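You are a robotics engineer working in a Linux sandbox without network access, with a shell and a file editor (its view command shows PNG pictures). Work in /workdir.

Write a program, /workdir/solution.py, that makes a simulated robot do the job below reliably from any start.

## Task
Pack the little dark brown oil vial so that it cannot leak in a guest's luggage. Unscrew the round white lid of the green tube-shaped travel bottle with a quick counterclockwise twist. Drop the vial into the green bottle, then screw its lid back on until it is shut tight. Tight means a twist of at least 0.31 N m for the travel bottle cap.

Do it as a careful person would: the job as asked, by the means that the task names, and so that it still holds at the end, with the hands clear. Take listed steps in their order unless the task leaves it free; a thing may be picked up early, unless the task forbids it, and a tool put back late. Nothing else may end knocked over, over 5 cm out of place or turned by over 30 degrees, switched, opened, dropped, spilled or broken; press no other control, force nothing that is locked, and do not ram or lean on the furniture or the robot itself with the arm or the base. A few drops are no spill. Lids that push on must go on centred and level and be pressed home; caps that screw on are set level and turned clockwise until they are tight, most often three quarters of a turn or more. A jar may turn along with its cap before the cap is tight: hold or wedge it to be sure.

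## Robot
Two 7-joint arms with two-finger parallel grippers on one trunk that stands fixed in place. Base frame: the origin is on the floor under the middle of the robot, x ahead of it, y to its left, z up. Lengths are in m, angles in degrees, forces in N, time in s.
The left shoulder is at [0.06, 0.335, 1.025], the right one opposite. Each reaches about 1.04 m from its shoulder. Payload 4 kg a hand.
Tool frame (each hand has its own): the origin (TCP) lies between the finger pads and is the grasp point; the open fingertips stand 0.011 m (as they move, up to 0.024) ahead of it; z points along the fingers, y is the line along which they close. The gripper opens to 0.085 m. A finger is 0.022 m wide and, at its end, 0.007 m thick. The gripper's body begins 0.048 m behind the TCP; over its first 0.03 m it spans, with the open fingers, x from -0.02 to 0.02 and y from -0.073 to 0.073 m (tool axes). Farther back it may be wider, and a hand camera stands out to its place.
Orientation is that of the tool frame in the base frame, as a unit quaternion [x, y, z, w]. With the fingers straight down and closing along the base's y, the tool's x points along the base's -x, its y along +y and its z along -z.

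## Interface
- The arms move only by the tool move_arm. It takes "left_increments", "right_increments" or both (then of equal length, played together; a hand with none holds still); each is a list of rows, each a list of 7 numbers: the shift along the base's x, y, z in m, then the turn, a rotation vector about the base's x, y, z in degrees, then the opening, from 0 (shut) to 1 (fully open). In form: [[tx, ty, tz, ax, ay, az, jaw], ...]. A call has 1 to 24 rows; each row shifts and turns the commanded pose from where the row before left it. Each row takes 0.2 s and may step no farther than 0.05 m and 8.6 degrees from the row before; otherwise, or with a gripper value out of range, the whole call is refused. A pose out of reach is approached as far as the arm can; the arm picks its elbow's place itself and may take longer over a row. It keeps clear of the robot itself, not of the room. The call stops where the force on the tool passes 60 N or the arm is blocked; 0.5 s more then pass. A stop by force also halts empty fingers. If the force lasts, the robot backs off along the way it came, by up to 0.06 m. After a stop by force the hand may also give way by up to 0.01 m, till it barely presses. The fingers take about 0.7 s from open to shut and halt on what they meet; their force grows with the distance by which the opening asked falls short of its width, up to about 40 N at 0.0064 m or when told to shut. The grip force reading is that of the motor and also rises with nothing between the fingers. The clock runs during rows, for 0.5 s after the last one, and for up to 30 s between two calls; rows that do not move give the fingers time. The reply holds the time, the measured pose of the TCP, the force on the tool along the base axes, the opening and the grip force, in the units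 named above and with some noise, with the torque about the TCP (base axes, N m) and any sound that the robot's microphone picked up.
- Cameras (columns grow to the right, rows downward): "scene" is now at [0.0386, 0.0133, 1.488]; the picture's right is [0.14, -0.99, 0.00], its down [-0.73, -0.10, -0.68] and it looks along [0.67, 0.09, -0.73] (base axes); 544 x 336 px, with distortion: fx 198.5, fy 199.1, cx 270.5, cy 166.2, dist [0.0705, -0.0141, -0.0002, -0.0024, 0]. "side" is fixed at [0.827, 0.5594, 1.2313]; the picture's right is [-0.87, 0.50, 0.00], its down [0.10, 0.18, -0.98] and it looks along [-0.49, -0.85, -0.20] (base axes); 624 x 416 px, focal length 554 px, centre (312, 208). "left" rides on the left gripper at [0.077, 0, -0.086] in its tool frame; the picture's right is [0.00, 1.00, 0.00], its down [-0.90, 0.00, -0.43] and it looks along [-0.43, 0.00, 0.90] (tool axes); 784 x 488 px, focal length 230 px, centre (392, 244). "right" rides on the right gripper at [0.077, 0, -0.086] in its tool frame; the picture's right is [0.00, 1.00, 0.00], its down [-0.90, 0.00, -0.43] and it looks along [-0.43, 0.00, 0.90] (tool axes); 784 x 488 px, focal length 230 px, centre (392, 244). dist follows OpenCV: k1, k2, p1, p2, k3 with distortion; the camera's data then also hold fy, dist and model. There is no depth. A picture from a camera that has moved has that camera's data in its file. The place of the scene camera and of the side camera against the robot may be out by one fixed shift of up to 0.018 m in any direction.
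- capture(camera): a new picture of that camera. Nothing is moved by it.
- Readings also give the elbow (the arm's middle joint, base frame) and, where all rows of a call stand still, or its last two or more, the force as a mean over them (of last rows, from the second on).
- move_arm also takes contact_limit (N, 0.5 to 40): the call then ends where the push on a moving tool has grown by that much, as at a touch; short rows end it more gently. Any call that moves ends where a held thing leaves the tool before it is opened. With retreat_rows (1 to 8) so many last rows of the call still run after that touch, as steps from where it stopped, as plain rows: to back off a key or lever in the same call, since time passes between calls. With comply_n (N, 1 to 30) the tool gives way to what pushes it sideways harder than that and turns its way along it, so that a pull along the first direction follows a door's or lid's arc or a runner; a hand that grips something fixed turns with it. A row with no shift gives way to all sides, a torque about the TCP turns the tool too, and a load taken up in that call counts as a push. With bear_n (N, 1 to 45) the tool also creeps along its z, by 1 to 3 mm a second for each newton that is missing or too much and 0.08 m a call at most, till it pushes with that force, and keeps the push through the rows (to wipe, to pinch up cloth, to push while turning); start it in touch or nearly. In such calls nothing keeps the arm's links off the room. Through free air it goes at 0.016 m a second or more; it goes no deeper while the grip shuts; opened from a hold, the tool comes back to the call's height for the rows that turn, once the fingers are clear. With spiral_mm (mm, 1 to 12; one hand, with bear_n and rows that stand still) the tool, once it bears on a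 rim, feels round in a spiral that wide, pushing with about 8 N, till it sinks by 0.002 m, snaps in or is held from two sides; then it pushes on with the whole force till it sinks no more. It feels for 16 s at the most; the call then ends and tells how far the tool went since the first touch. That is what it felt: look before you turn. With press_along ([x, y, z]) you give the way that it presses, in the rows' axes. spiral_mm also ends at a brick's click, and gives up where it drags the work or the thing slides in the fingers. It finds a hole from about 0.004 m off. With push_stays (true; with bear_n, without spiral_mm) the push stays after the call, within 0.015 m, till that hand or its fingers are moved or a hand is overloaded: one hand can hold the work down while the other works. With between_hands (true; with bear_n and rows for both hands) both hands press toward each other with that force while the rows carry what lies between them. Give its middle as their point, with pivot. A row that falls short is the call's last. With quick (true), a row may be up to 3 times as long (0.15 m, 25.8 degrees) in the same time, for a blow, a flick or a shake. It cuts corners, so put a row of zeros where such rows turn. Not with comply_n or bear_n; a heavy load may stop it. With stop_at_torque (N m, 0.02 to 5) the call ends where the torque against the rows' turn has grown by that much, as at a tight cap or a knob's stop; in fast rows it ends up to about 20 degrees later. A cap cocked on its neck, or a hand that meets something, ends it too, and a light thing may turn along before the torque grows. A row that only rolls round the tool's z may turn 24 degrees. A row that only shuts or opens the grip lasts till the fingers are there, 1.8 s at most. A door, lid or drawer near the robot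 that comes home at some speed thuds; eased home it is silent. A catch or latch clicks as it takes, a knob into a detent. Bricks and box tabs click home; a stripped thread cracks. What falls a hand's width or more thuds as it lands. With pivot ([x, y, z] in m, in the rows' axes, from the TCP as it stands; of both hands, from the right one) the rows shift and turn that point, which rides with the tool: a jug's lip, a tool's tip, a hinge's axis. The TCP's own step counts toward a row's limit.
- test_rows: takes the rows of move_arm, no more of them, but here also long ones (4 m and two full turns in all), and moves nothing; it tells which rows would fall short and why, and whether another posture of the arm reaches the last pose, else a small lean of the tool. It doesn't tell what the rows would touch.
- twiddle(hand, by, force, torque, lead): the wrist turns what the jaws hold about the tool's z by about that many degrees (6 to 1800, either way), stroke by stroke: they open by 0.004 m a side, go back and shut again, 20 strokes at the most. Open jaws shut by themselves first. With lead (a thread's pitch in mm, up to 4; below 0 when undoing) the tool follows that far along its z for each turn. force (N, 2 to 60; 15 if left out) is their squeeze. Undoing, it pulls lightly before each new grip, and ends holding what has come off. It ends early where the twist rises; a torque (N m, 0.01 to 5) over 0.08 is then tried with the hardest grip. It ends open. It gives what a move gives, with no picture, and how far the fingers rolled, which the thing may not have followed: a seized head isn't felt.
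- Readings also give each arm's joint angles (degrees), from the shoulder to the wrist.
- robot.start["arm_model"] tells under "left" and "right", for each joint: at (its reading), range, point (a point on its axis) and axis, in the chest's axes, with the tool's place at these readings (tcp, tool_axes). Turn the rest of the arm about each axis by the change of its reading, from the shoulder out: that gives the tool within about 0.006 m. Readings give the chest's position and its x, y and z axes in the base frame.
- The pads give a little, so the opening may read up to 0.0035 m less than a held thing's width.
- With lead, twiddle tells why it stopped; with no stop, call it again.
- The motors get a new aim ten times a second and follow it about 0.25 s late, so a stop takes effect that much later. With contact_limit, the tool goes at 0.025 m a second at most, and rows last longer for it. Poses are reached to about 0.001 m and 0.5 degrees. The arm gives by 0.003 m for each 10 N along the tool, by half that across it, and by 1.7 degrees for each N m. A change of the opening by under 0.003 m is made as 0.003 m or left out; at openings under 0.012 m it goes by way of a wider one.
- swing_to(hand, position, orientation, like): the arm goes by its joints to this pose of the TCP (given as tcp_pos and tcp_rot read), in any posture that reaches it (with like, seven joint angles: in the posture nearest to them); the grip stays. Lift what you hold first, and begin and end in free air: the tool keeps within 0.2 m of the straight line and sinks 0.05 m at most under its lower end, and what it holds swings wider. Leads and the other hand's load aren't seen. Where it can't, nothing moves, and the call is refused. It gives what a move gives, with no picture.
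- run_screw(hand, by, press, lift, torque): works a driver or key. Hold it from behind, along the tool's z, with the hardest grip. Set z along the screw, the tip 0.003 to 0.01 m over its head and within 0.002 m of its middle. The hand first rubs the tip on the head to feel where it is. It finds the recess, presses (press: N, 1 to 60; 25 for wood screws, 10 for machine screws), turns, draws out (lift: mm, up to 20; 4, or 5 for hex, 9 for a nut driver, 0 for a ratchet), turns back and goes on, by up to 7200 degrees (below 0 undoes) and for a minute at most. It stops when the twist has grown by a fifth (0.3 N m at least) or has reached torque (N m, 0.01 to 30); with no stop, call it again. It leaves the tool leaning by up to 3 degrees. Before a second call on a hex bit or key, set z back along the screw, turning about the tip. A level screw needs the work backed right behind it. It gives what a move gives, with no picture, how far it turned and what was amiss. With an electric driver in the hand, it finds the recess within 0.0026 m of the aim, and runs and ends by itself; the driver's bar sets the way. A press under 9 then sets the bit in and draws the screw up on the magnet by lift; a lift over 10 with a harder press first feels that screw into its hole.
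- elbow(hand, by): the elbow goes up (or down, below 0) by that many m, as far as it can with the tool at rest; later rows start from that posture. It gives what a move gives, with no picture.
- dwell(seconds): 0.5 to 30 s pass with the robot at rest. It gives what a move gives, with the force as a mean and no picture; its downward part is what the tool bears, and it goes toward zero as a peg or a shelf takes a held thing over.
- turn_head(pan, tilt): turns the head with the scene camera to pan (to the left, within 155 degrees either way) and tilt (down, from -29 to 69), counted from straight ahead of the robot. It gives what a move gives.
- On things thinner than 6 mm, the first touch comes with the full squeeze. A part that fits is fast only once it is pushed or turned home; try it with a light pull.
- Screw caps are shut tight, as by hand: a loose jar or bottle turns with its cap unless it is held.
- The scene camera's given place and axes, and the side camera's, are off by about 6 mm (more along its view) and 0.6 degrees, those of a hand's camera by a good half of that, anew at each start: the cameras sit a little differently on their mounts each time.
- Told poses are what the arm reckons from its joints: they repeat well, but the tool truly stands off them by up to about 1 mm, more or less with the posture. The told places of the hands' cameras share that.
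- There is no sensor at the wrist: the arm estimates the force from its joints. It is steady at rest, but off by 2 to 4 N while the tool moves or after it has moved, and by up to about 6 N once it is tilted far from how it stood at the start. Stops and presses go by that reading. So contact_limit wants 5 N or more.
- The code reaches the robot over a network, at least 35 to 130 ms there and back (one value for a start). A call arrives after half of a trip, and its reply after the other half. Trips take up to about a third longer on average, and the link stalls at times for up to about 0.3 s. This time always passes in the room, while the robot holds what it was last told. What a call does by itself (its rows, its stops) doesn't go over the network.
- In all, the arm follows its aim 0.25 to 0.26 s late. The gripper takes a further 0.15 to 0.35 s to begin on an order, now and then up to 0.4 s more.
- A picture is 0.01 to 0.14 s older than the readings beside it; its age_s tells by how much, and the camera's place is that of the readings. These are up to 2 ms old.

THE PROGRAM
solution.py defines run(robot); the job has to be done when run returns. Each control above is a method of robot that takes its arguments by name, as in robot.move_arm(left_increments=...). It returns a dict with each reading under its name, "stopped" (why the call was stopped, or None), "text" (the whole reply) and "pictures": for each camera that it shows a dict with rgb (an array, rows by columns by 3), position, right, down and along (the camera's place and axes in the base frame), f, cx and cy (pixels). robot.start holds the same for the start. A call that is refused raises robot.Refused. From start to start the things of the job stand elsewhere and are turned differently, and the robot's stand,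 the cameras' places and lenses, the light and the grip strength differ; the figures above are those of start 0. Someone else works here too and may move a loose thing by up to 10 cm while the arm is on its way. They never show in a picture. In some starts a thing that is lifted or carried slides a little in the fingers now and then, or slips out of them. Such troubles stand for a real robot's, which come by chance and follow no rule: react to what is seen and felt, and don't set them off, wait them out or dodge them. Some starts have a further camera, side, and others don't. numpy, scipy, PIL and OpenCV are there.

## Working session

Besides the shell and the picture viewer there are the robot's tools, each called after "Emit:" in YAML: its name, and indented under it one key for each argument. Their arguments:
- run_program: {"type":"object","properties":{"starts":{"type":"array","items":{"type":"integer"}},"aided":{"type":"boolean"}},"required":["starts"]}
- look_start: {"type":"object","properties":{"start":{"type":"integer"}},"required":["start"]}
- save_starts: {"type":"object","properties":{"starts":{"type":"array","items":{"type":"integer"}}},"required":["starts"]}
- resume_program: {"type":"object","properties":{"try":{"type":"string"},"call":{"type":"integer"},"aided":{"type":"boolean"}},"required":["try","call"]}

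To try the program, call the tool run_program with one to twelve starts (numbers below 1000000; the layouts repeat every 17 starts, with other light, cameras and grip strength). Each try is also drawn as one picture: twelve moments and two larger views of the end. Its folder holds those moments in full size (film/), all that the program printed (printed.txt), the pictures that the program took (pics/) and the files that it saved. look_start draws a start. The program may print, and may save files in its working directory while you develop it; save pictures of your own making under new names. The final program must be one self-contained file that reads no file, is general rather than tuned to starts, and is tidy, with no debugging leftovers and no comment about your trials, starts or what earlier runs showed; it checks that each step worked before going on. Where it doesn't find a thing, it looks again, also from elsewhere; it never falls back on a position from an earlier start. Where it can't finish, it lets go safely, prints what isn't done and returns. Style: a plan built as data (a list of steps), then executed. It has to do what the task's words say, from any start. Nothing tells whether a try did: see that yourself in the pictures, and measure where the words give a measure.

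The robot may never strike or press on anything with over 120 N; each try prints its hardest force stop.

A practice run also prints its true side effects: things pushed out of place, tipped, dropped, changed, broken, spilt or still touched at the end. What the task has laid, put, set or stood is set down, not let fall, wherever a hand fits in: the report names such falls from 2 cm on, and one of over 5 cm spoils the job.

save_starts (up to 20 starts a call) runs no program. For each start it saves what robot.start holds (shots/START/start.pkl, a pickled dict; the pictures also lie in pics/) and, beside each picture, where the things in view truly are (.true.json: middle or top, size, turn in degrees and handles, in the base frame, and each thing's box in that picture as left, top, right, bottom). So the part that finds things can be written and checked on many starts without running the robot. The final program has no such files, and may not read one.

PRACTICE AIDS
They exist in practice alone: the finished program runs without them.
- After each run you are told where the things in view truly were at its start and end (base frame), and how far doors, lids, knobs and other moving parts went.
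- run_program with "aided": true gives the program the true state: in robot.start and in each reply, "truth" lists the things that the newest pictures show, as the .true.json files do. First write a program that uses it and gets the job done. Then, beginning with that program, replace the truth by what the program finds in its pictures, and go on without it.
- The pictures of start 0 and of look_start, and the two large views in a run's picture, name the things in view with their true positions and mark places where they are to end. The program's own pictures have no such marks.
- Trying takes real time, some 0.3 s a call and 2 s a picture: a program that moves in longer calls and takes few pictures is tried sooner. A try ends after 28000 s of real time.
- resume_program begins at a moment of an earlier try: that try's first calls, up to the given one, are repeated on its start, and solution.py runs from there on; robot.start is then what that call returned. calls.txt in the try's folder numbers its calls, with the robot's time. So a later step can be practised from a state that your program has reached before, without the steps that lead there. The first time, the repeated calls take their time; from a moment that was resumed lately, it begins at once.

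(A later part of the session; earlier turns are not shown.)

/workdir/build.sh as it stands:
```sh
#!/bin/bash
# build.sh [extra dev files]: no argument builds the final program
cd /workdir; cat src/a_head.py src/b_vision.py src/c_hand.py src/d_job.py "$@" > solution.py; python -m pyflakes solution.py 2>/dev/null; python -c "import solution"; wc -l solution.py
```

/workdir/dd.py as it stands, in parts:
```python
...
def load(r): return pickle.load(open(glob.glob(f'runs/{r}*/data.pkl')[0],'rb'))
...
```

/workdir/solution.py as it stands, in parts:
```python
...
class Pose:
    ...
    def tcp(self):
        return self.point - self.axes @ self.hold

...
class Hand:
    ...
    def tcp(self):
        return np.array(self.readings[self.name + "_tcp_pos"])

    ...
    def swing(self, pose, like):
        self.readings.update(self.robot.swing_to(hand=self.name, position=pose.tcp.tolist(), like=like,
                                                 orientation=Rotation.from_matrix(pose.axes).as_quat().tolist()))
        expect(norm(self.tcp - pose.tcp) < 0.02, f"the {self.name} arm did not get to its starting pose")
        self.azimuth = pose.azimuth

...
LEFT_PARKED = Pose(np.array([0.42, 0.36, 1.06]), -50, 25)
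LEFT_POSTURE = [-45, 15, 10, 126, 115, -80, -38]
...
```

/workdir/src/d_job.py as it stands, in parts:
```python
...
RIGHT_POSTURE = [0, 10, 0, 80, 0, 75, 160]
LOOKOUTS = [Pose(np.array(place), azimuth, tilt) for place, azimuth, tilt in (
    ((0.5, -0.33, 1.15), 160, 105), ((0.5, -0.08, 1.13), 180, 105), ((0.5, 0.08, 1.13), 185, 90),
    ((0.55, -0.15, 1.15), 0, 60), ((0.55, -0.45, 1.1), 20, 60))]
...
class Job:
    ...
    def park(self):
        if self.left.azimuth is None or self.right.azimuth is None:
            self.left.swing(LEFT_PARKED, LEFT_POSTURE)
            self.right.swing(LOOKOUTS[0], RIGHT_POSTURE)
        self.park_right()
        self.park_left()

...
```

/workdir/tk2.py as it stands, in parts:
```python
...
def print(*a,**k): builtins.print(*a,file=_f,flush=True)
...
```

Emit:
run_program:
  starts: [102,103,104,105,106,107,108,109,110]

```text
start 102: the program ran to its end; ended at 183 s after 101 calls; force stops 0; side effects: none; picture: runs/026_start102/film.png
truly, at the start (base frame, m): travel bottle middle [0.667, -0.002, 0.908], turned -36.0 degrees; lavender oil vial middle [0.522, -0.149, 0.891], turned -8.0 degrees; travel bottle cap middle [0.667, -0.002, 0.953], turned -36.0 degrees; travel bottle cap middle [0.734, -0.04, 0.953], turned 90.0 degrees; travel bottle cap middle [0.734, 0.03, 0.953], turned 90.0 degrees; travel bottle middle [0.734, -0.04, 0.908], turned 90.0 degrees; travel bottle middle [0.734, 0.03, 0.908], turned 90.0 degrees
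truly, at the end (base frame, m): travel bottle middle [0.667, -0.001, 0.908], turned -38.0 degrees; lavender oil vial middle [0.668, -0.002, 0.895], turned -4.0 degrees; travel bottle cap middle [0.667, -0.001, 0.953], turned -9.0 degrees; alarm test key middle [0.645, 0.386, 0.896], slid to -0.0 (shut 0.0, open 0.003); travel bottle cap middle [0.734, -0.04, 0.953], turned 90.0 degrees; smoke alarm middle [0.66, 0.4, 0.877], turned -100.0 degrees; travel bottle cap middle [0.734, 0.03, 0.953], turned 90.0 degrees; travel bottle middle [0.734, -0.04, 0.908], turned 90.0 degrees; travel bottle middle [0.734, 0.03, 0.908], turned 90.0 degrees; plain soap round middle [0.83, -0.15, 0.869], turned 90.0 degrees
truly, parts that move: alarm test key slides from 0 (shut) to 3 (open) mm: -0 at the start, -0 to -0 on the way, -0 at the end; spare cells drawer slides from 0 (shut) to 304 (open) mm: 0 at the start, 0 to 0 on the way, 0 at the end; shampoo refill pump slides from 0 (shut) to 16 (open) mm: -0 at the start, -0 to -0 on the way, -0 at the end; spare soaps drawer slides from 0 (shut) to 304 (open) mm: 0 at the start, 0 to 0 on the way, 0 at the end
Done: the vial is in the bottle and the lid is tight.

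start 103: the program ran to its end; ended at 192 s after 101 calls; force stops 0; side effects: none; picture: runs/026_start103/film.png
truly, at the start (base frame, m): travel bottle middle [0.626, -0.023, 0.908], turned -169.0 degrees; lavender oil vial middle [0.651, -0.076, 0.891], turned 175.0 degrees; travel bottle cap middle [0.626, -0.023, 0.953], turned -169.0 degrees
truly, at the end (base frame, m): travel bottle middle [0.626, -0.021, 0.908], turned -171.0 degrees; lavender oil vial middle [0.625, -0.021, 0.895], turned 101.0 degrees; travel bottle cap middle [0.626, -0.021, 0.953], turned -141.0 degrees; alarm test key middle [0.595, 0.386, 0.896], slid to -0.0 (shut 0.0, open 0.003); smoke alarm middle [0.61, 0.4, 0.877], turned -100.0 degrees; travel bottle cap middle [0.749, -0.04, 0.953], turned 90.0 degrees; travel bottle cap middle [0.749, 0.03, 0.953], turned 90.0 degrees; travel bottle middle [0.749, -0.04, 0.908], turned 90.0 degrees; travel bottle middle [0.749, 0.03, 0.908], turned 90.0 degrees; plain soap round middle [0.78, -0.15, 0.869], turned 90.0 degrees; plain soap round middle [0.795, -0.21, 0.869], turned 90.0 degrees; plain soap round middle [0.78, -0.27, 0.869], turned 90.0 degrees; light bulb middle [0.84, 0.33, 0.907], turned 90.0 degrees
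truly, parts that move: alarm test key slides from 0 (shut) to 3 (open) mm: -0 at the start, -0 to -0 on the way, -0 at the end; spare cells drawer slides from 0 (shut) to 304 (open) mm: 0 at the start, 0 to 0 on the way, 0 at the end; spare soaps drawer slides from 0 (shut) to 304 (open) mm: 0 at the start, 0 to 0 on the way, 0 at the end; shampoo refill pump slides from 0 (shut) to 16 (open) mm: -0 at the start, -0 to -0 on the way, -0 at the end
Done: the vial is in the bottle and the lid is tight.

start 104: the program ran to its end; ended at 195 s after 102 calls; force stops 0; side effects: none; picture: runs/026_start104/film.png
truly, at the start (base frame, m): travel bottle middle [0.669, 0.055, 0.908], turned -155.0 degrees; lavender oil vial middle [0.57, -0.164, 0.891], turned 88.0 degrees; travel bottle cap middle [0.669, 0.055, 0.953], turned -155.0 degrees
truly, at the end (base frame, m): travel bottle middle [0.669, 0.055, 0.908], turned -155.0 degrees; lavender oil vial middle [0.671, 0.054, 0.895], turned 116.0 degrees; travel bottle cap middle [0.669, 0.055, 0.953], turned -127.0 degrees; alarm test key middle [0.645, 0.387, 0.896], slid to -0.0 (shut 0.0, open 0.003); smoke alarm middle [0.66, 0.4, 0.877], turned -100.0 degrees; travel bottle cap middle [0.823, -0.04, 0.953], turned 90.0 degrees; travel bottle cap middle [0.823, 0.03, 0.953], turned 90.0 degrees; travel bottle middle [0.823, -0.04, 0.908], turned 90.0 degrees; travel bottle middle [0.823, 0.03, 0.908], turned 90.0 degrees; plain soap round middle [0.83, -0.15, 0.869], turned 90.0 degrees
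truly, parts that move: alarm test key slides from 0 (shut) to 3 (open) mm: -0 at the start, -0 to -0 on the way, -0 at the end; spare cells drawer slides from 0 (shut) to 304 (open) mm: 0 at the start, 0 to 0 on the way, 0 at the end; tap parts drawer slides from 0 (shut) to 304 (open) mm: 0 at the start, 0 to 0 on the way, 0 at the end; spare soaps drawer slides from 0 (shut) to 304 (open) mm: 0 at the start, 0 to 0 on the way, 0 at the end
Done: the vial is in the bottle and the lid is tight.

start 105: the program ran to its end; ended at 190 s after 103 calls; force stops 0; side effects: none; picture: runs/026_start105/film.png
truly, at the start (base frame, m): travel bottle middle [0.56, -0.024, 0.908], turned 74.0 degrees; lavender oil vial middle [0.514, -0.182, 0.891], turned 9.0 degrees; travel bottle cap middle [0.56, -0.024, 0.953], turned 74.0 degrees; travel bottle cap middle [0.697, -0.02, 0.953], turned 90.0 degrees; travel bottle cap middle [0.697, -0.09, 0.953], turned 90.0 degrees; travel bottle middle [0.697, -0.02, 0.908], turned 90.0 degrees; alarm test key middle [0.645, 0.336, 0.896], slid to -0.0 (shut 0.0, open 0.003)
truly, at the end (base frame, m): travel bottle middle [0.559, -0.023, 0.908], turned 69.0 degrees; lavender oil vial middle [0.565, -0.024, 0.895], turned 12.0 degrees; travel bottle cap middle [0.559, -0.023, 0.953], turned 98.0 degrees; travel bottle cap middle [0.697, -0.09, 0.953], turned 90.0 degrees; travel bottle cap middle [0.697, -0.02, 0.953], turned 90.0 degrees; alarm test key middle [0.645, 0.336, 0.896], slid to -0.0 (shut 0.0, open 0.003); travel bottle middle [0.697, -0.09, 0.908], turned 90.0 degrees; smoke alarm middle [0.66, 0.35, 0.877], turned -100.0 degrees; travel bottle middle [0.697, -0.02, 0.908],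 turned 90.0 degrees; plain soap round middle [0.83, -0.2, 0.869], turned 90.0 degrees
truly, parts that move: alarm test key slides from 0 (shut) to 3 (open) mm: -0 at the start, -0 to -0 on the way, -0 at the end; spare cells drawer slides from 0 (shut) to 304 (open) mm: 0 at the start, 0 to 0 on the way, 0 at the end; shampoo refill pump slides from 0 (shut) to 16 (open) mm: -0 at the start, -0 to -0 on the way, -0 at the end; spare soaps drawer slides from 0 (shut) to 304 (open) mm: 0 at the start, 0 to 0 on the way, 0 at the end
Done: the vial is in the bottle and the lid is tight.

start 106: the program ran to its end; ended at 191 s after 106 calls; force stops 0; side effects: none; picture: runs/026_start106/film.png
truly, at the start (base frame, m): travel bottle middle [0.586, 0.228, 0.908], turned -171.0 degrees; lavender oil vial middle [0.634, -0.039, 0.891], turned -51.0 degrees; travel bottle cap middle [0.586, 0.228, 0.953], turned -171.0 degrees; alarm test key middle [0.645, 0.436, 0.896], slid to -0.0 (shut 0.0, open 0.003)
truly, at the end (base frame, m): travel bottle middle [0.586, 0.229, 0.908], turned -176.0 degrees; lavender oil vial middle [0.586, 0.228, 0.895], turned -127.0 degrees; travel bottle cap middle [0.586, 0.229, 0.953], turned -147.0 degrees; alarm test key middle [0.645, 0.436, 0.896], slid to -0.0 (shut 0.0, open 0.003); smoke alarm middle [0.66, 0.45, 0.877], turned -100.0 degrees; plain soap round middle [0.83, -0.1, 0.869], turned 90.0 degrees; plain soap round middle [0.845, -0.16, 0.869], turned 90.0 degrees; plain soap round middle [0.83, -0.22, 0.869], turned 90.0 degrees
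truly, parts that move: alarm test key slides from 0 (shut) to 3 (open) mm: -0 at the start, -0 to -0 on the way, -0 at the end; spare cells drawer slides from 0 (shut) to 304 (open) mm: 0 at the start, 0 to 0 on the way, 0 at the end; tap parts drawer slides from 0 (shut) to 304 (open) mm: 0 at the start, 0 to 0 on the way, 0 at the end; spare soaps drawer slides from 0 (shut) to 304 (open) mm: 0 at the start, 0 to 0 on the way, 0 at the end
Done: the vial is in the bottle and the lid is tight.

start 107: the program ran to its end; ended at 208 s after 111 calls; force stops 0; side effects: none; picture: runs/026_start107/film.png
truly, at the start (base frame, m): travel bottle middle [0.78, 0.06, 0.908], turned 9.0 degrees; lavender oil vial middle [0.669, -0.167, 0.891], turned 44.0 degrees
truly, at the end (base frame, m): travel bottle middle [0.78, 0.061, 0.908], turned 2.0 degrees; lavender oil vial middle [0.781, 0.06, 0.895], turned -21.0 degrees; alarm test key middle [0.645, 0.436, 0.896], slid to -0.0 (shut 0.0, open 0.003); smoke alarm middle [0.66, 0.45, 0.877], turned -100.0 degrees; travel bottle cap middle [0.78, 0.061, 0.953], turned 31.0 degrees; plain soap round middle [0.83, -0.1, 0.869], turned 90.0 degrees; plain soap round middle [0.845, -0.16, 0.869], turned 90.0 degrees; plain soap round middle [0.83, -0.22, 0.869], turned 90.0 degrees
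truly, parts that move: alarm test key slides from 0 (shut) to 3 (open) mm: -0 at the start, -0 to -0 on the way, -0 at the end; spare cells drawer slides from 0 (shut) to 304 (open) mm: 0 at the start, 0 to 0 on the way, 0 at the end; spare soaps drawer slides from 0 (shut) to 304 (open) mm: 0 at the start, 0 to 0 on the way, 0 at the end; door keys drawer slides from 0 (shut) to 304 (open) mm: 0 at the start, 0 to 0 on the way, 0 at the end
Done: the vial is in the bottle and the lid is tight.

start 108: the program ran to its end; ended at 214 s after 119 calls; force stops 0; side effects: none; picture: runs/026_start108/film.png
truly, at the start (base frame, m): travel bottle middle [0.563, 0.022, 0.908], turned -136.0 degrees; lavender oil vial middle [0.576, -0.039, 0.891], turned 174.0 degrees; travel bottle cap middle [0.563, 0.022, 0.953], turned -136.0 degrees; travel bottle cap middle [0.722, 0.03, 0.953], turned 90.0 degrees
truly, at the end (base frame, m): travel bottle middle [0.563, 0.023, 0.908], turned -136.0 degrees; lavender oil vial middle [0.563, 0.023, 0.895], turned 165.0 degrees; travel bottle cap middle [0.563, 0.023, 0.953], turned -107.0 degrees; alarm test key middle [0.645, 0.387, 0.896], slid to -0.0 (shut 0.0, open 0.003); travel bottle cap middle [0.722, -0.04, 0.953], turned 90.0 degrees; travel bottle cap middle [0.722, 0.03, 0.953], turned 90.0 degrees; smoke alarm middle [0.66, 0.4, 0.877], turned -100.0 degrees; travel bottle middle [0.722, -0.04, 0.908], turned 90.0 degrees; travel bottle middle [0.722, 0.03, 0.908], turned 90.0 degrees; plain soap round middle [0.83, -0.15, 0.869], turned 90.0 degrees
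truly, parts that move: alarm test key slides from 0 (shut) to 3 (open) mm: -0 at the start, -0 to -0 on the way, -0 at the end; shampoo refill pump slides from 0 (shut) to 16 (open) mm: -0 at the start, -0 to -0 on the way, -0 at the end; spare cells drawer slides from 0 (shut) to 304 (open) mm: 0 at the start, 0 to 0 on the way, 0 at the end; spare soaps drawer slides from 0 (shut) to 304 (open) mm: 0 at the start, 0 to 0 on the way, 0 at the end; door keys drawer slides from 0 (shut) to 304 (open) mm: 0 at the start, 0 to 0 on the way, 0 at the end; tap parts drawer slides from 0 (shut) to 304 (open) mm: 0 at the start, 0 to 0 on the way, 0 at the end
Done: the vial is in the bottle and the lid is tight.

start 109: the program ran to its end; ended at 194 s after 106 calls; force stops 0; side effects: none; picture: runs/026_start109/film.png
truly, at the start (base frame, m): travel bottle middle [0.673, 0.142, 0.908], turned 12.0 degrees; lavender oil vial middle [0.714, -0.12, 0.891], turned 173.0 degrees; travel bottle cap middle [0.673, 0.142, 0.953], turned 12.0 degrees
truly, at the end (base frame, m): travel bottle middle [0.672, 0.142, 0.908], turned 12.0 degrees; lavender oil vial middle [0.672, 0.142, 0.895], turned 125.0 degrees; alarm test key middle [0.695, 0.436, 0.896], slid to -0.0 (shut 0.0, open 0.003); travel bottle cap middle [0.672, 0.142, 0.953], turned 46.0 degrees; smoke alarm middle [0.71, 0.45, 0.877], turned -100.0 degrees
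truly, parts that move: alarm test key slides from 0 (shut) to 3 (open) mm: -0 at the start, -0 to -0 on the way, -0 at the end; spare cells drawer slides from 0 (shut) to 304 (open) mm: 0 at the start, 0 to 0 on the way, 0 at the end; tap parts drawer slides from 0 (shut) to 304 (open) mm: 0 at the start, 0 to 0 on the way, 0 at the end; spare soaps drawer slides from 0 (shut) to 304 (open) mm: 0 at the start, 0 to 0 on the way, 0 at the end; door keys drawer slides from 0 (shut) to 304 (open) mm: 0 at the start, 0 to 0 on the way, 0 at the end
Could not calibrate the hand cameras: it found no way there; nothing moved.
Done: the vial is in the bottle and the lid is tight.

start 110: the program ran to its end; ended at 193 s after 103 calls; force stops 0; side effects: none; picture: runs/026_start110/film.png
truly, at the start (base frame, m): travel bottle middle [0.677, -0.063, 0.908], turned -34.0 degrees; lavender oil vial middle [0.608, -0.249, 0.891], turned -23.0 degrees; travel bottle cap middle [0.677, -0.063, 0.953], turned -34.0 degrees
truly, at the end (base frame, m): travel bottle middle [0.677, -0.062, 0.908], turned -34.0 degrees; lavender oil vial middle [0.678, -0.062, 0.895], turned -10.0 degrees; travel bottle cap middle [0.677, -0.062, 0.953], turned -5.0 degrees; alarm test key middle [0.645, 0.337, 0.896], slid to -0.0 (shut 0.0, open 0.003); smoke alarm middle [0.66, 0.35, 0.877], turned -100.0 degrees; travel bottle cap middle [0.771, -0.09, 0.953], turned 90.0 degrees; travel bottle cap middle [0.771, -0.02, 0.953], turned 90.0 degrees; travel bottle middle [0.771, -0.09, 0.908], turned 90.0 degrees; travel bottle middle [0.771, -0.02, 0.908], turned 90.0 degrees; plain soap round middle [0.83, -0.2, 0.869], turned 90.0 degrees
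truly, parts that move: alarm test key slides from 0 (shut) to 3 (open) mm: -0 at the start, -0 to -0 on the way, -0 at the end; spare cells drawer slides from 0 (shut) to 304 (open) mm: 0 at the start, 0 to 0 on the way, 0 at the end; shampoo refill pump slides from 0 (shut) to 16 (open) mm: -0 at the start, -0 to -0 on the way, -0 at the end; spare soaps drawer slides from 0 (shut) to 304 (open) mm: 0 at the start, 0 to 0 on the way, 0 at the end
Done: the vial is in the bottle and the lid is tight.
```

```bash
cd /workdir; head -12 runs/026_start109/calls.txt | cut -c1-400; echo; head -6 runs/026_start108/calls.txt | cut -c1-400; grep -l "found no way" runs/*/printed.txt; python - <<'E'
import pickle,glob,numpy as np
for f in sorted(glob.glob('shots/*/start.pkl'),key=lambda f:int(f.split('/')[1]))[:60]:
    s=pickle.load(open(f,'rb'))
    print(f.split('/')[1], np.round(s['left_tcp_pos'],2), np.round(s['left_joint angles']).astype(int), np.round(s['right_tcp_pos'],2), np.round(s['right_joint angles']).astype(int))
E
```

```text
1 11.5 s swing_to
2 13.7 s swing_to
3 13.8 s capture
4 16.7 s move_arm
5 16.8 s capture
6 16.9 s capture
7 19.7 s move_arm
8 19.8 s capture
9 20.6 s move_arm
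10 20.7 s capture
11 23.5 s move_arm
12 23.6 s capture

1 10.9 s swing_to
2 12.9 s swing_to
3 13.0 s capture
4 15.8 s move_arm
5 15.8 s capture
6 16.0 s capture
runs/002_start10/printed.txt
runs/026_start109/printed.txt
0 [0.42 0.18 1.15] [  3  13 -26  74   6  94 152] [ 0.39 -0.24  1.15] [128 -26  79  85  26  99 134]
1 [0.36 0.09 1.15] [ 35  10  -4  77   1  93 142] [ 0.35 -0.14  1.18] [ 33   4   0  78   0  98 147]
2 [0.33 0.17 1.18] [ 22   1  -7  82   0  98 150] [ 0.34 -0.15  1.18] [ 32   4   0  79   0  97 148]
3 [0.36 0.09 1.2 ] [ 29  11 -12  66   2 103 140] [ 0.31 -0.22  1.23] [103 -13  59  77  12 110 139]
4 [0.35 0.3  1.19] [ -64   29 -114   82   28  108  136] [ 0.46 -0.03  1.15] [ 33  27  -7  52   3 101 141]
5 [0.43 0.16 1.15] [  2  15 -30  72   8  95 148] [ 0.41 -0.2   1.15] [-20  15 -55  77  12  94 148]
6 [0.34 0.17 1.19] [ 28   2  -2  78   0 100 150] [ 0.34 -0.16  1.18] [ 31   3   0  79   0  98 149]
7 [0.34 0.16 1.22] [ 30   4  -2  69   0 107 148] [ 0.35 -0.14  1.19] [ 33   5   0  74   0 101 147]
8 [0.37 0.08 1.17] [ 36  12  -3  70   1  98 141] [ 0.37 -0.27  1.2 ] [108 -10  84  79  10 102 158]
9 [0.39 0.25 1.17] [-46  11 -72  79  10  98 155] [ 0.36 -0.11  1.15] [ 35   8   0  80   0  93 144]
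10 [0.37 0.27 1.18] [114 -19  77  82  19 102 146] [ 0.37 -0.07  1.15] [ 38  12  -3  74   1  94 140]
11 [0.41 0.21 1.15] [-18  11 -47  79   8  93 153] [ 0.36 -0.11  1.15] [ 32   8  -4  80   0  93 144]
12 [0.36 0.09 1.15] [ 36  10  -2  76   0  94 142] [ 0.32 -0.19  1.21] [ 37  -1   9  77   0 104 152]
13 [0.36 0.1  1.15] [ 34  10  -4  77   1  93 142] [ 0.39 -0.24  1.17] [-44  20 -85  78  20 100 143]
14 [0.37 0.09 1.17] [ 37  11  -2  71   0  98 141] [ 0.39 -0.24  1.15] [-47  25 -95  83  26  98 136]
15 [0.37 0.09 1.15] [ 38  10   0  76   0  93 142] [ 0.41 -0.22  1.15] [-32  16 -68  79  15  94 146]
16 [0.35 0.13 1.21] [ 31   8  -5  68   1 105 145] [ 0.35 -0.13  1.19] [ 34   6   0  74   0 100 146]
```

View /workdir/runs/026_start109/film.png

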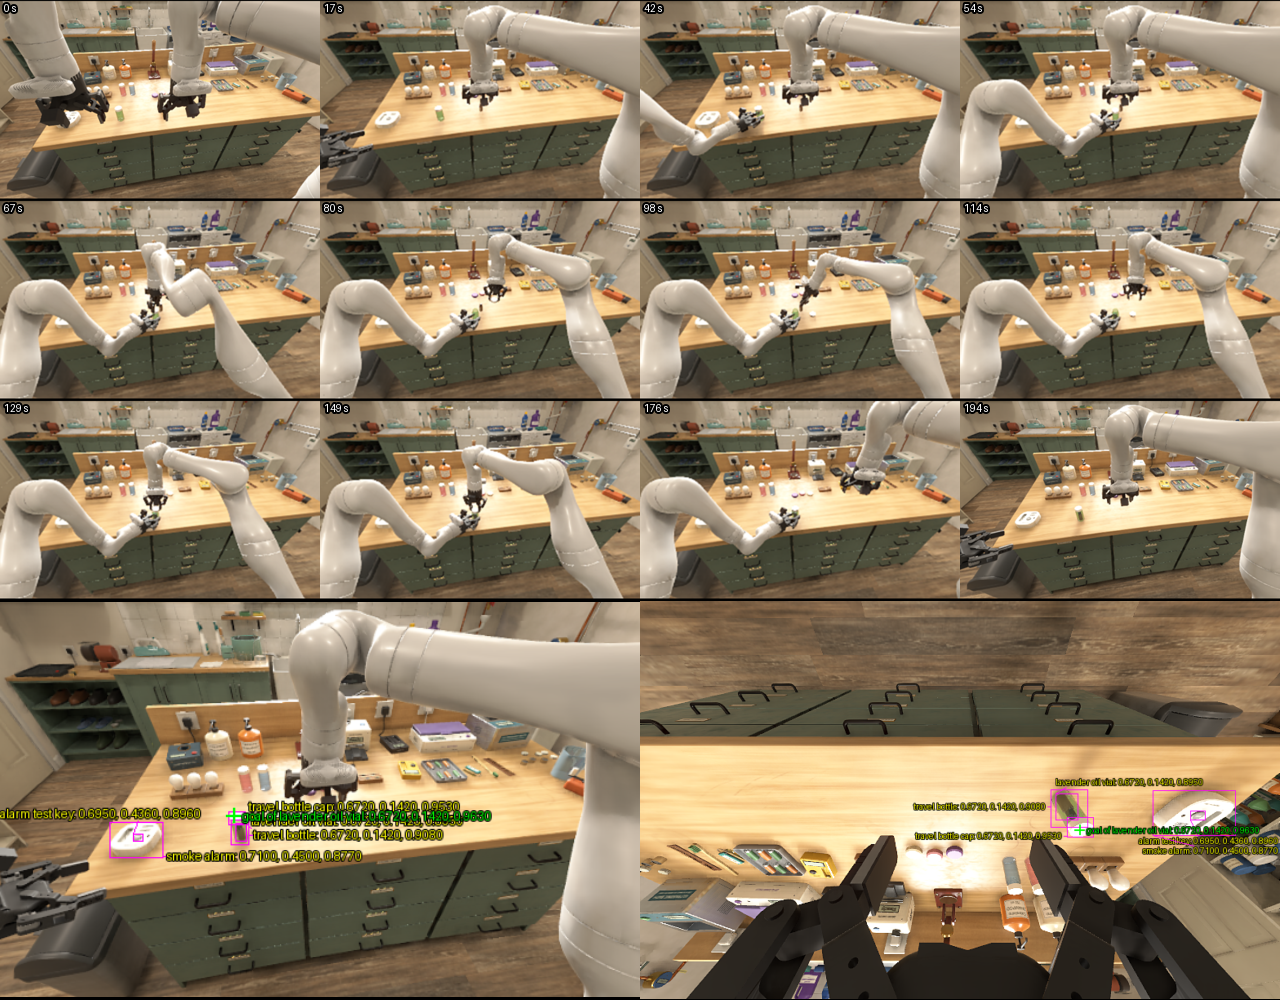

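```bash
cd /workdir; cp solution.py final_v2.py; cat > src/f6.py <<'E'


def run(robot):
    s = robot.start
    out = []
    def go(pos, rot, like):
        for n in range(6):
            try:
                r = robot.swing_to(hand="left", position=list(pos), orientation=list(rot), like=list(like))
                return n, r
            except robot.Refused as e:
                pass
        return 9, None
    q = Rotation.from_matrix(LEFT_PARKED.axes).as_quat().tolist()
    t = 0
    for k in range(6):
        n, r = go(LEFT_PARKED.tcp.tolist(), q, LEFT_POSTURE)
        if r is None:
            out.append('X'); break
        off = np.abs(np.array(r["left_joint angles"]) - LEFT_POSTURE).max()
        out.append(f"{n}({off:.0f},{r['t']-t:.0f}s)")
        n, r = go(s["left_tcp_pos"], s["left_tcp_rot"], s["left_joint angles"])
        if r is None:
            out.append('noback'); break
        t = r['t']
        out.append(f"b{n}")
    print(np.round(s["left_tcp_pos"], 2), np.round(s["left_joint angles"]).astype(int), *out)
E
./build.sh src/f6.py; cat runs/002_start10/printed.txt | tail -3 | cut -c1-300
```

```text
1238 solution.py
Refused: it found no way there; nothing moved
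```

Emit:
run_program:
  starts: [109,7,10,4,3,9]
  aided: true

```text
start 109: the program ran to its end; ended at 139 s after 13 calls; force stops 0; side effects: none; picture: runs/027_start109/film.png
truly, at the start (base frame, m): travel bottle middle [0.673, 0.142, 0.908], turned 12.0 degrees; lavender oil vial middle [0.714, -0.12, 0.891], turned 173.0 degrees; travel bottle cap middle [0.673, 0.142, 0.953], turned 12.0 degrees
truly, at the end (base frame, m): travel bottle middle [0.673, 0.142, 0.908], turned 12.0 degrees; lavender oil vial middle [0.714, -0.12, 0.891], turned 173.0 degrees; travel bottle cap middle [0.673, 0.142, 0.953], turned 12.0 degrees
truly, parts that move: alarm test key slides from 0 (shut) to 3 (open) mm: -0 at the start, -0 to -0 on the way, -0 at the end
[0.34 0.16 1.21] [ 31   3   0  72   0 104 149] 1(2,12s) b0 0(2,11s) b0 0(2,11s) b0 0(2,12s) b0 0(2,11s) b0 0(2,11s) b0

start 7: the program ran to its end; ended at 147 s after 12 calls; force stops 0; side effects: none; picture: runs/027_start7/film.png
truly, at the start (base frame, m): travel bottle middle [0.673, 0.142, 0.908], turned 12.0 degrees; lavender oil vial middle [0.714, -0.12, 0.891], turned 173.0 degrees; travel bottle cap middle [0.673, 0.142, 0.953], turned 12.0 degrees
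truly, at the end (base frame, m): travel bottle middle [0.673, 0.142, 0.908], turned 12.0 degrees; lavender oil vial middle [0.714, -0.12, 0.891], turned 173.0 degrees; travel bottle cap middle [0.673, 0.142, 0.953], turned 12.0 degrees
truly, parts that move: alarm test key slides from 0 (shut) to 3 (open) mm: -0 at the start, -0 to -0 on the way, -0 at the end
[0.34 0.16 1.22] [ 30   4  -2  69   0 107 148] 0(2,11s) b0 0(2,12s) b0 0(2,15s) b0 0(2,16s) b0 0(2,12s) b0 0(2,11s) b0

start 10: the program ran to its end; ended at 143 s after 12 calls; force stops 0; side effects: none; picture: runs/027_start10/film.png
truly, at the start (base frame, m): travel bottle middle [0.538, 0.119, 0.908], turned 35.0 degrees; lavender oil vial middle [0.538, -0.086, 0.891], turned 167.0 degrees; travel bottle cap middle [0.538, 0.119, 0.953], turned 35.0 degrees; alarm test key middle [0.645, 0.386, 0.896], slid to -0.0 (shut 0.0, open 0.003); travel bottle cap middle [0.76, -0.04, 0.953], turned 90.0 degrees; smoke alarm middle [0.66, 0.4, 0.877], turned -100.0 degrees; travel bottle cap middle [0.76, 0.03, 0.953], turned 90.0 degrees
truly, at the end (base frame, m): travel bottle middle [0.538, 0.119, 0.908], turned 35.0 degrees; lavender oil vial middle [0.538, -0.086, 0.891], turned 167.0 degrees; travel bottle cap middle [0.538, 0.119, 0.953], turned 35.0 degrees; alarm test key middle [0.645, 0.386, 0.896], slid to -0.0 (shut 0.0, open 0.003); travel bottle cap middle [0.76, -0.04, 0.953], turned 90.0 degrees; smoke alarm middle [0.66, 0.4, 0.877], turned -100.0 degrees; travel bottle cap middle [0.76, 0.03, 0.953], turned 90.0 degrees
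truly, parts that move: alarm test key slides from 0 (shut) to 3 (open) mm: -0 at the start, -0 to -0 on the way, -0 at the end
[0.37 0.27 1.18] [114 -19  77  82  19 102 146] 0(2,11s) b0 0(2,11s) b0 0(2,10s) b0 0(2,13s) b0 0(2,14s) b0 0(2,12s) b0

start 4: the program ran to its end; ended at 135 s after 12 calls; force stops 0; side effects: none; picture: runs/027_start4/film.png
truly, at the start (base frame, m): travel bottle middle [0.586, 0.228, 0.908], turned -170.0 degrees; lavender oil vial middle [0.634, -0.039, 0.891], turned -51.0 degrees; travel bottle cap middle [0.586, 0.228, 0.953], turned -170.0 degrees; alarm test key middle [0.645, 0.437, 0.896], slid to -0.0 (shut 0.0, open 0.003)
truly, at the end (base frame, m): travel bottle middle [0.586, 0.228, 0.908], turned -170.0 degrees; lavender oil vial middle [0.634, -0.039, 0.891], turned -51.0 degrees; travel bottle cap middle [0.586, 0.228, 0.953], turned -170.0 degrees; alarm test key middle [0.645, 0.437, 0.896], slid to -0.0 (shut 0.0, open 0.003)
truly, parts that move: alarm test key slides from 0 (shut) to 3 (open) mm: -0 at the start, -0 to -0 on the way, -0 at the end
[0.35 0.3  1.19] [ -64   29 -114   82   28  108  136] 0(2,11s) b0 0(2,10s) b0 0(1,11s) b0 0(2,11s) b0 0(3,12s) b0 0(1,13s) b0

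start 3: the program ran to its end; ended at 147 s after 12 calls; force stops 0; side effects: none; picture: runs/027_start3/film.png
truly, at the start (base frame, m): travel bottle middle [0.56, -0.024, 0.908], turned 74.0 degrees; lavender oil vial middle [0.514, -0.182, 0.891], turned 9.0 degrees; travel bottle cap middle [0.56, -0.024, 0.953], turned 74.0 degrees; travel bottle cap middle [0.697, -0.02, 0.953], turned 90.0 degrees
truly, at the end (base frame, m): travel bottle middle [0.56, -0.024, 0.908], turned 74.0 degrees; lavender oil vial middle [0.514, -0.182, 0.891], turned 9.0 degrees; travel bottle cap middle [0.56, -0.024, 0.953], turned 74.0 degrees; travel bottle cap middle [0.697, -0.02, 0.953], turned 90.0 degrees
truly, parts that move: alarm test key slides from 0 (shut) to 3 (open) mm: -0 at the start, -0 to -0 on the way, -0 at the end
[0.36 0.09 1.2 ] [ 29  11 -12  66   2 103 140] 0(2,10s) b0 0(2,11s) b0 0(2,12s) b0 0(1,15s) b0 0(2,14s) b0 0(2,11s) b0

start 9: the program ran to its end; ended at 144 s after 12 calls; force stops 0; side effects: none; picture: runs/027_start9/film.png
truly, at the start (base frame, m): travel bottle middle [0.531, 0.127, 0.908], turned 60.0 degrees; lavender oil vial middle [0.505, -0.13, 0.891], turned -51.0 degrees; travel bottle cap middle [0.531, 0.127, 0.953], turned 60.0 degrees; alarm test key middle [0.595, 0.387, 0.896], slid to -0.0 (shut 0.0, open 0.003); smoke alarm middle [0.61, 0.4, 0.877], turned -100.0 degrees
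truly, at the end (base frame, m): travel bottle middle [0.531, 0.127, 0.908], turned 60.0 degrees; lavender oil vial middle [0.505, -0.13, 0.891], turned -51.0 degrees; travel bottle cap middle [0.531, 0.127, 0.953], turned 60.0 degrees; alarm test key middle [0.595, 0.387, 0.896], slid to -0.0 (shut 0.0, open 0.003); smoke alarm middle [0.61, 0.4, 0.877], turned -100.0 degrees
truly, parts that move: alarm test key slides from 0 (shut) to 3 (open) mm: -0 at the start, -0 to -0 on the way, -0 at the end
[0.39 0.25 1.17] [-46  11 -72  79  10  98 155] 0(2,11s) b0 0(2,12s) b0 0(2,12s) b0 0(1,13s) b0 0(2,12s) b0 0(2,13s) b0
```

```bash
cd /workdir; python - <<'E'
def sub(p,a,b):
    s=open(p).read(); assert s.count(a)==1,(p,a,s.count(a)); open(p,'w').write(s.replace(a,b))
sub('src/d_job.py','''        if self.left.azimuth is None or self.right.azimuth is None:
            self.left.swing(LEFT_PARKED, LEFT_POSTURE)
            self.right.swing(LOOKOUTS[0], RIGHT_POSTURE)
''','''        if self.left.azimuth is None:
            self.left.swing(LEFT_PARKED, LEFT_POSTURE)
        if self.right.azimuth is None:
            self.right.swing(LOOKOUTS[0], RIGHT_POSTURE)
''')
E
./build.sh; cp solution.py final_v3.py; tail -2 solution.py
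```

```text
1212 solution.py
    goals = {"vial in the bottle": job.vial_in, "lid screwed back tight": job.tight, "final check": job.finished}
    print("Not done:", ", ".join(goal for goal, met in goals.items() if not met) + ".")
```

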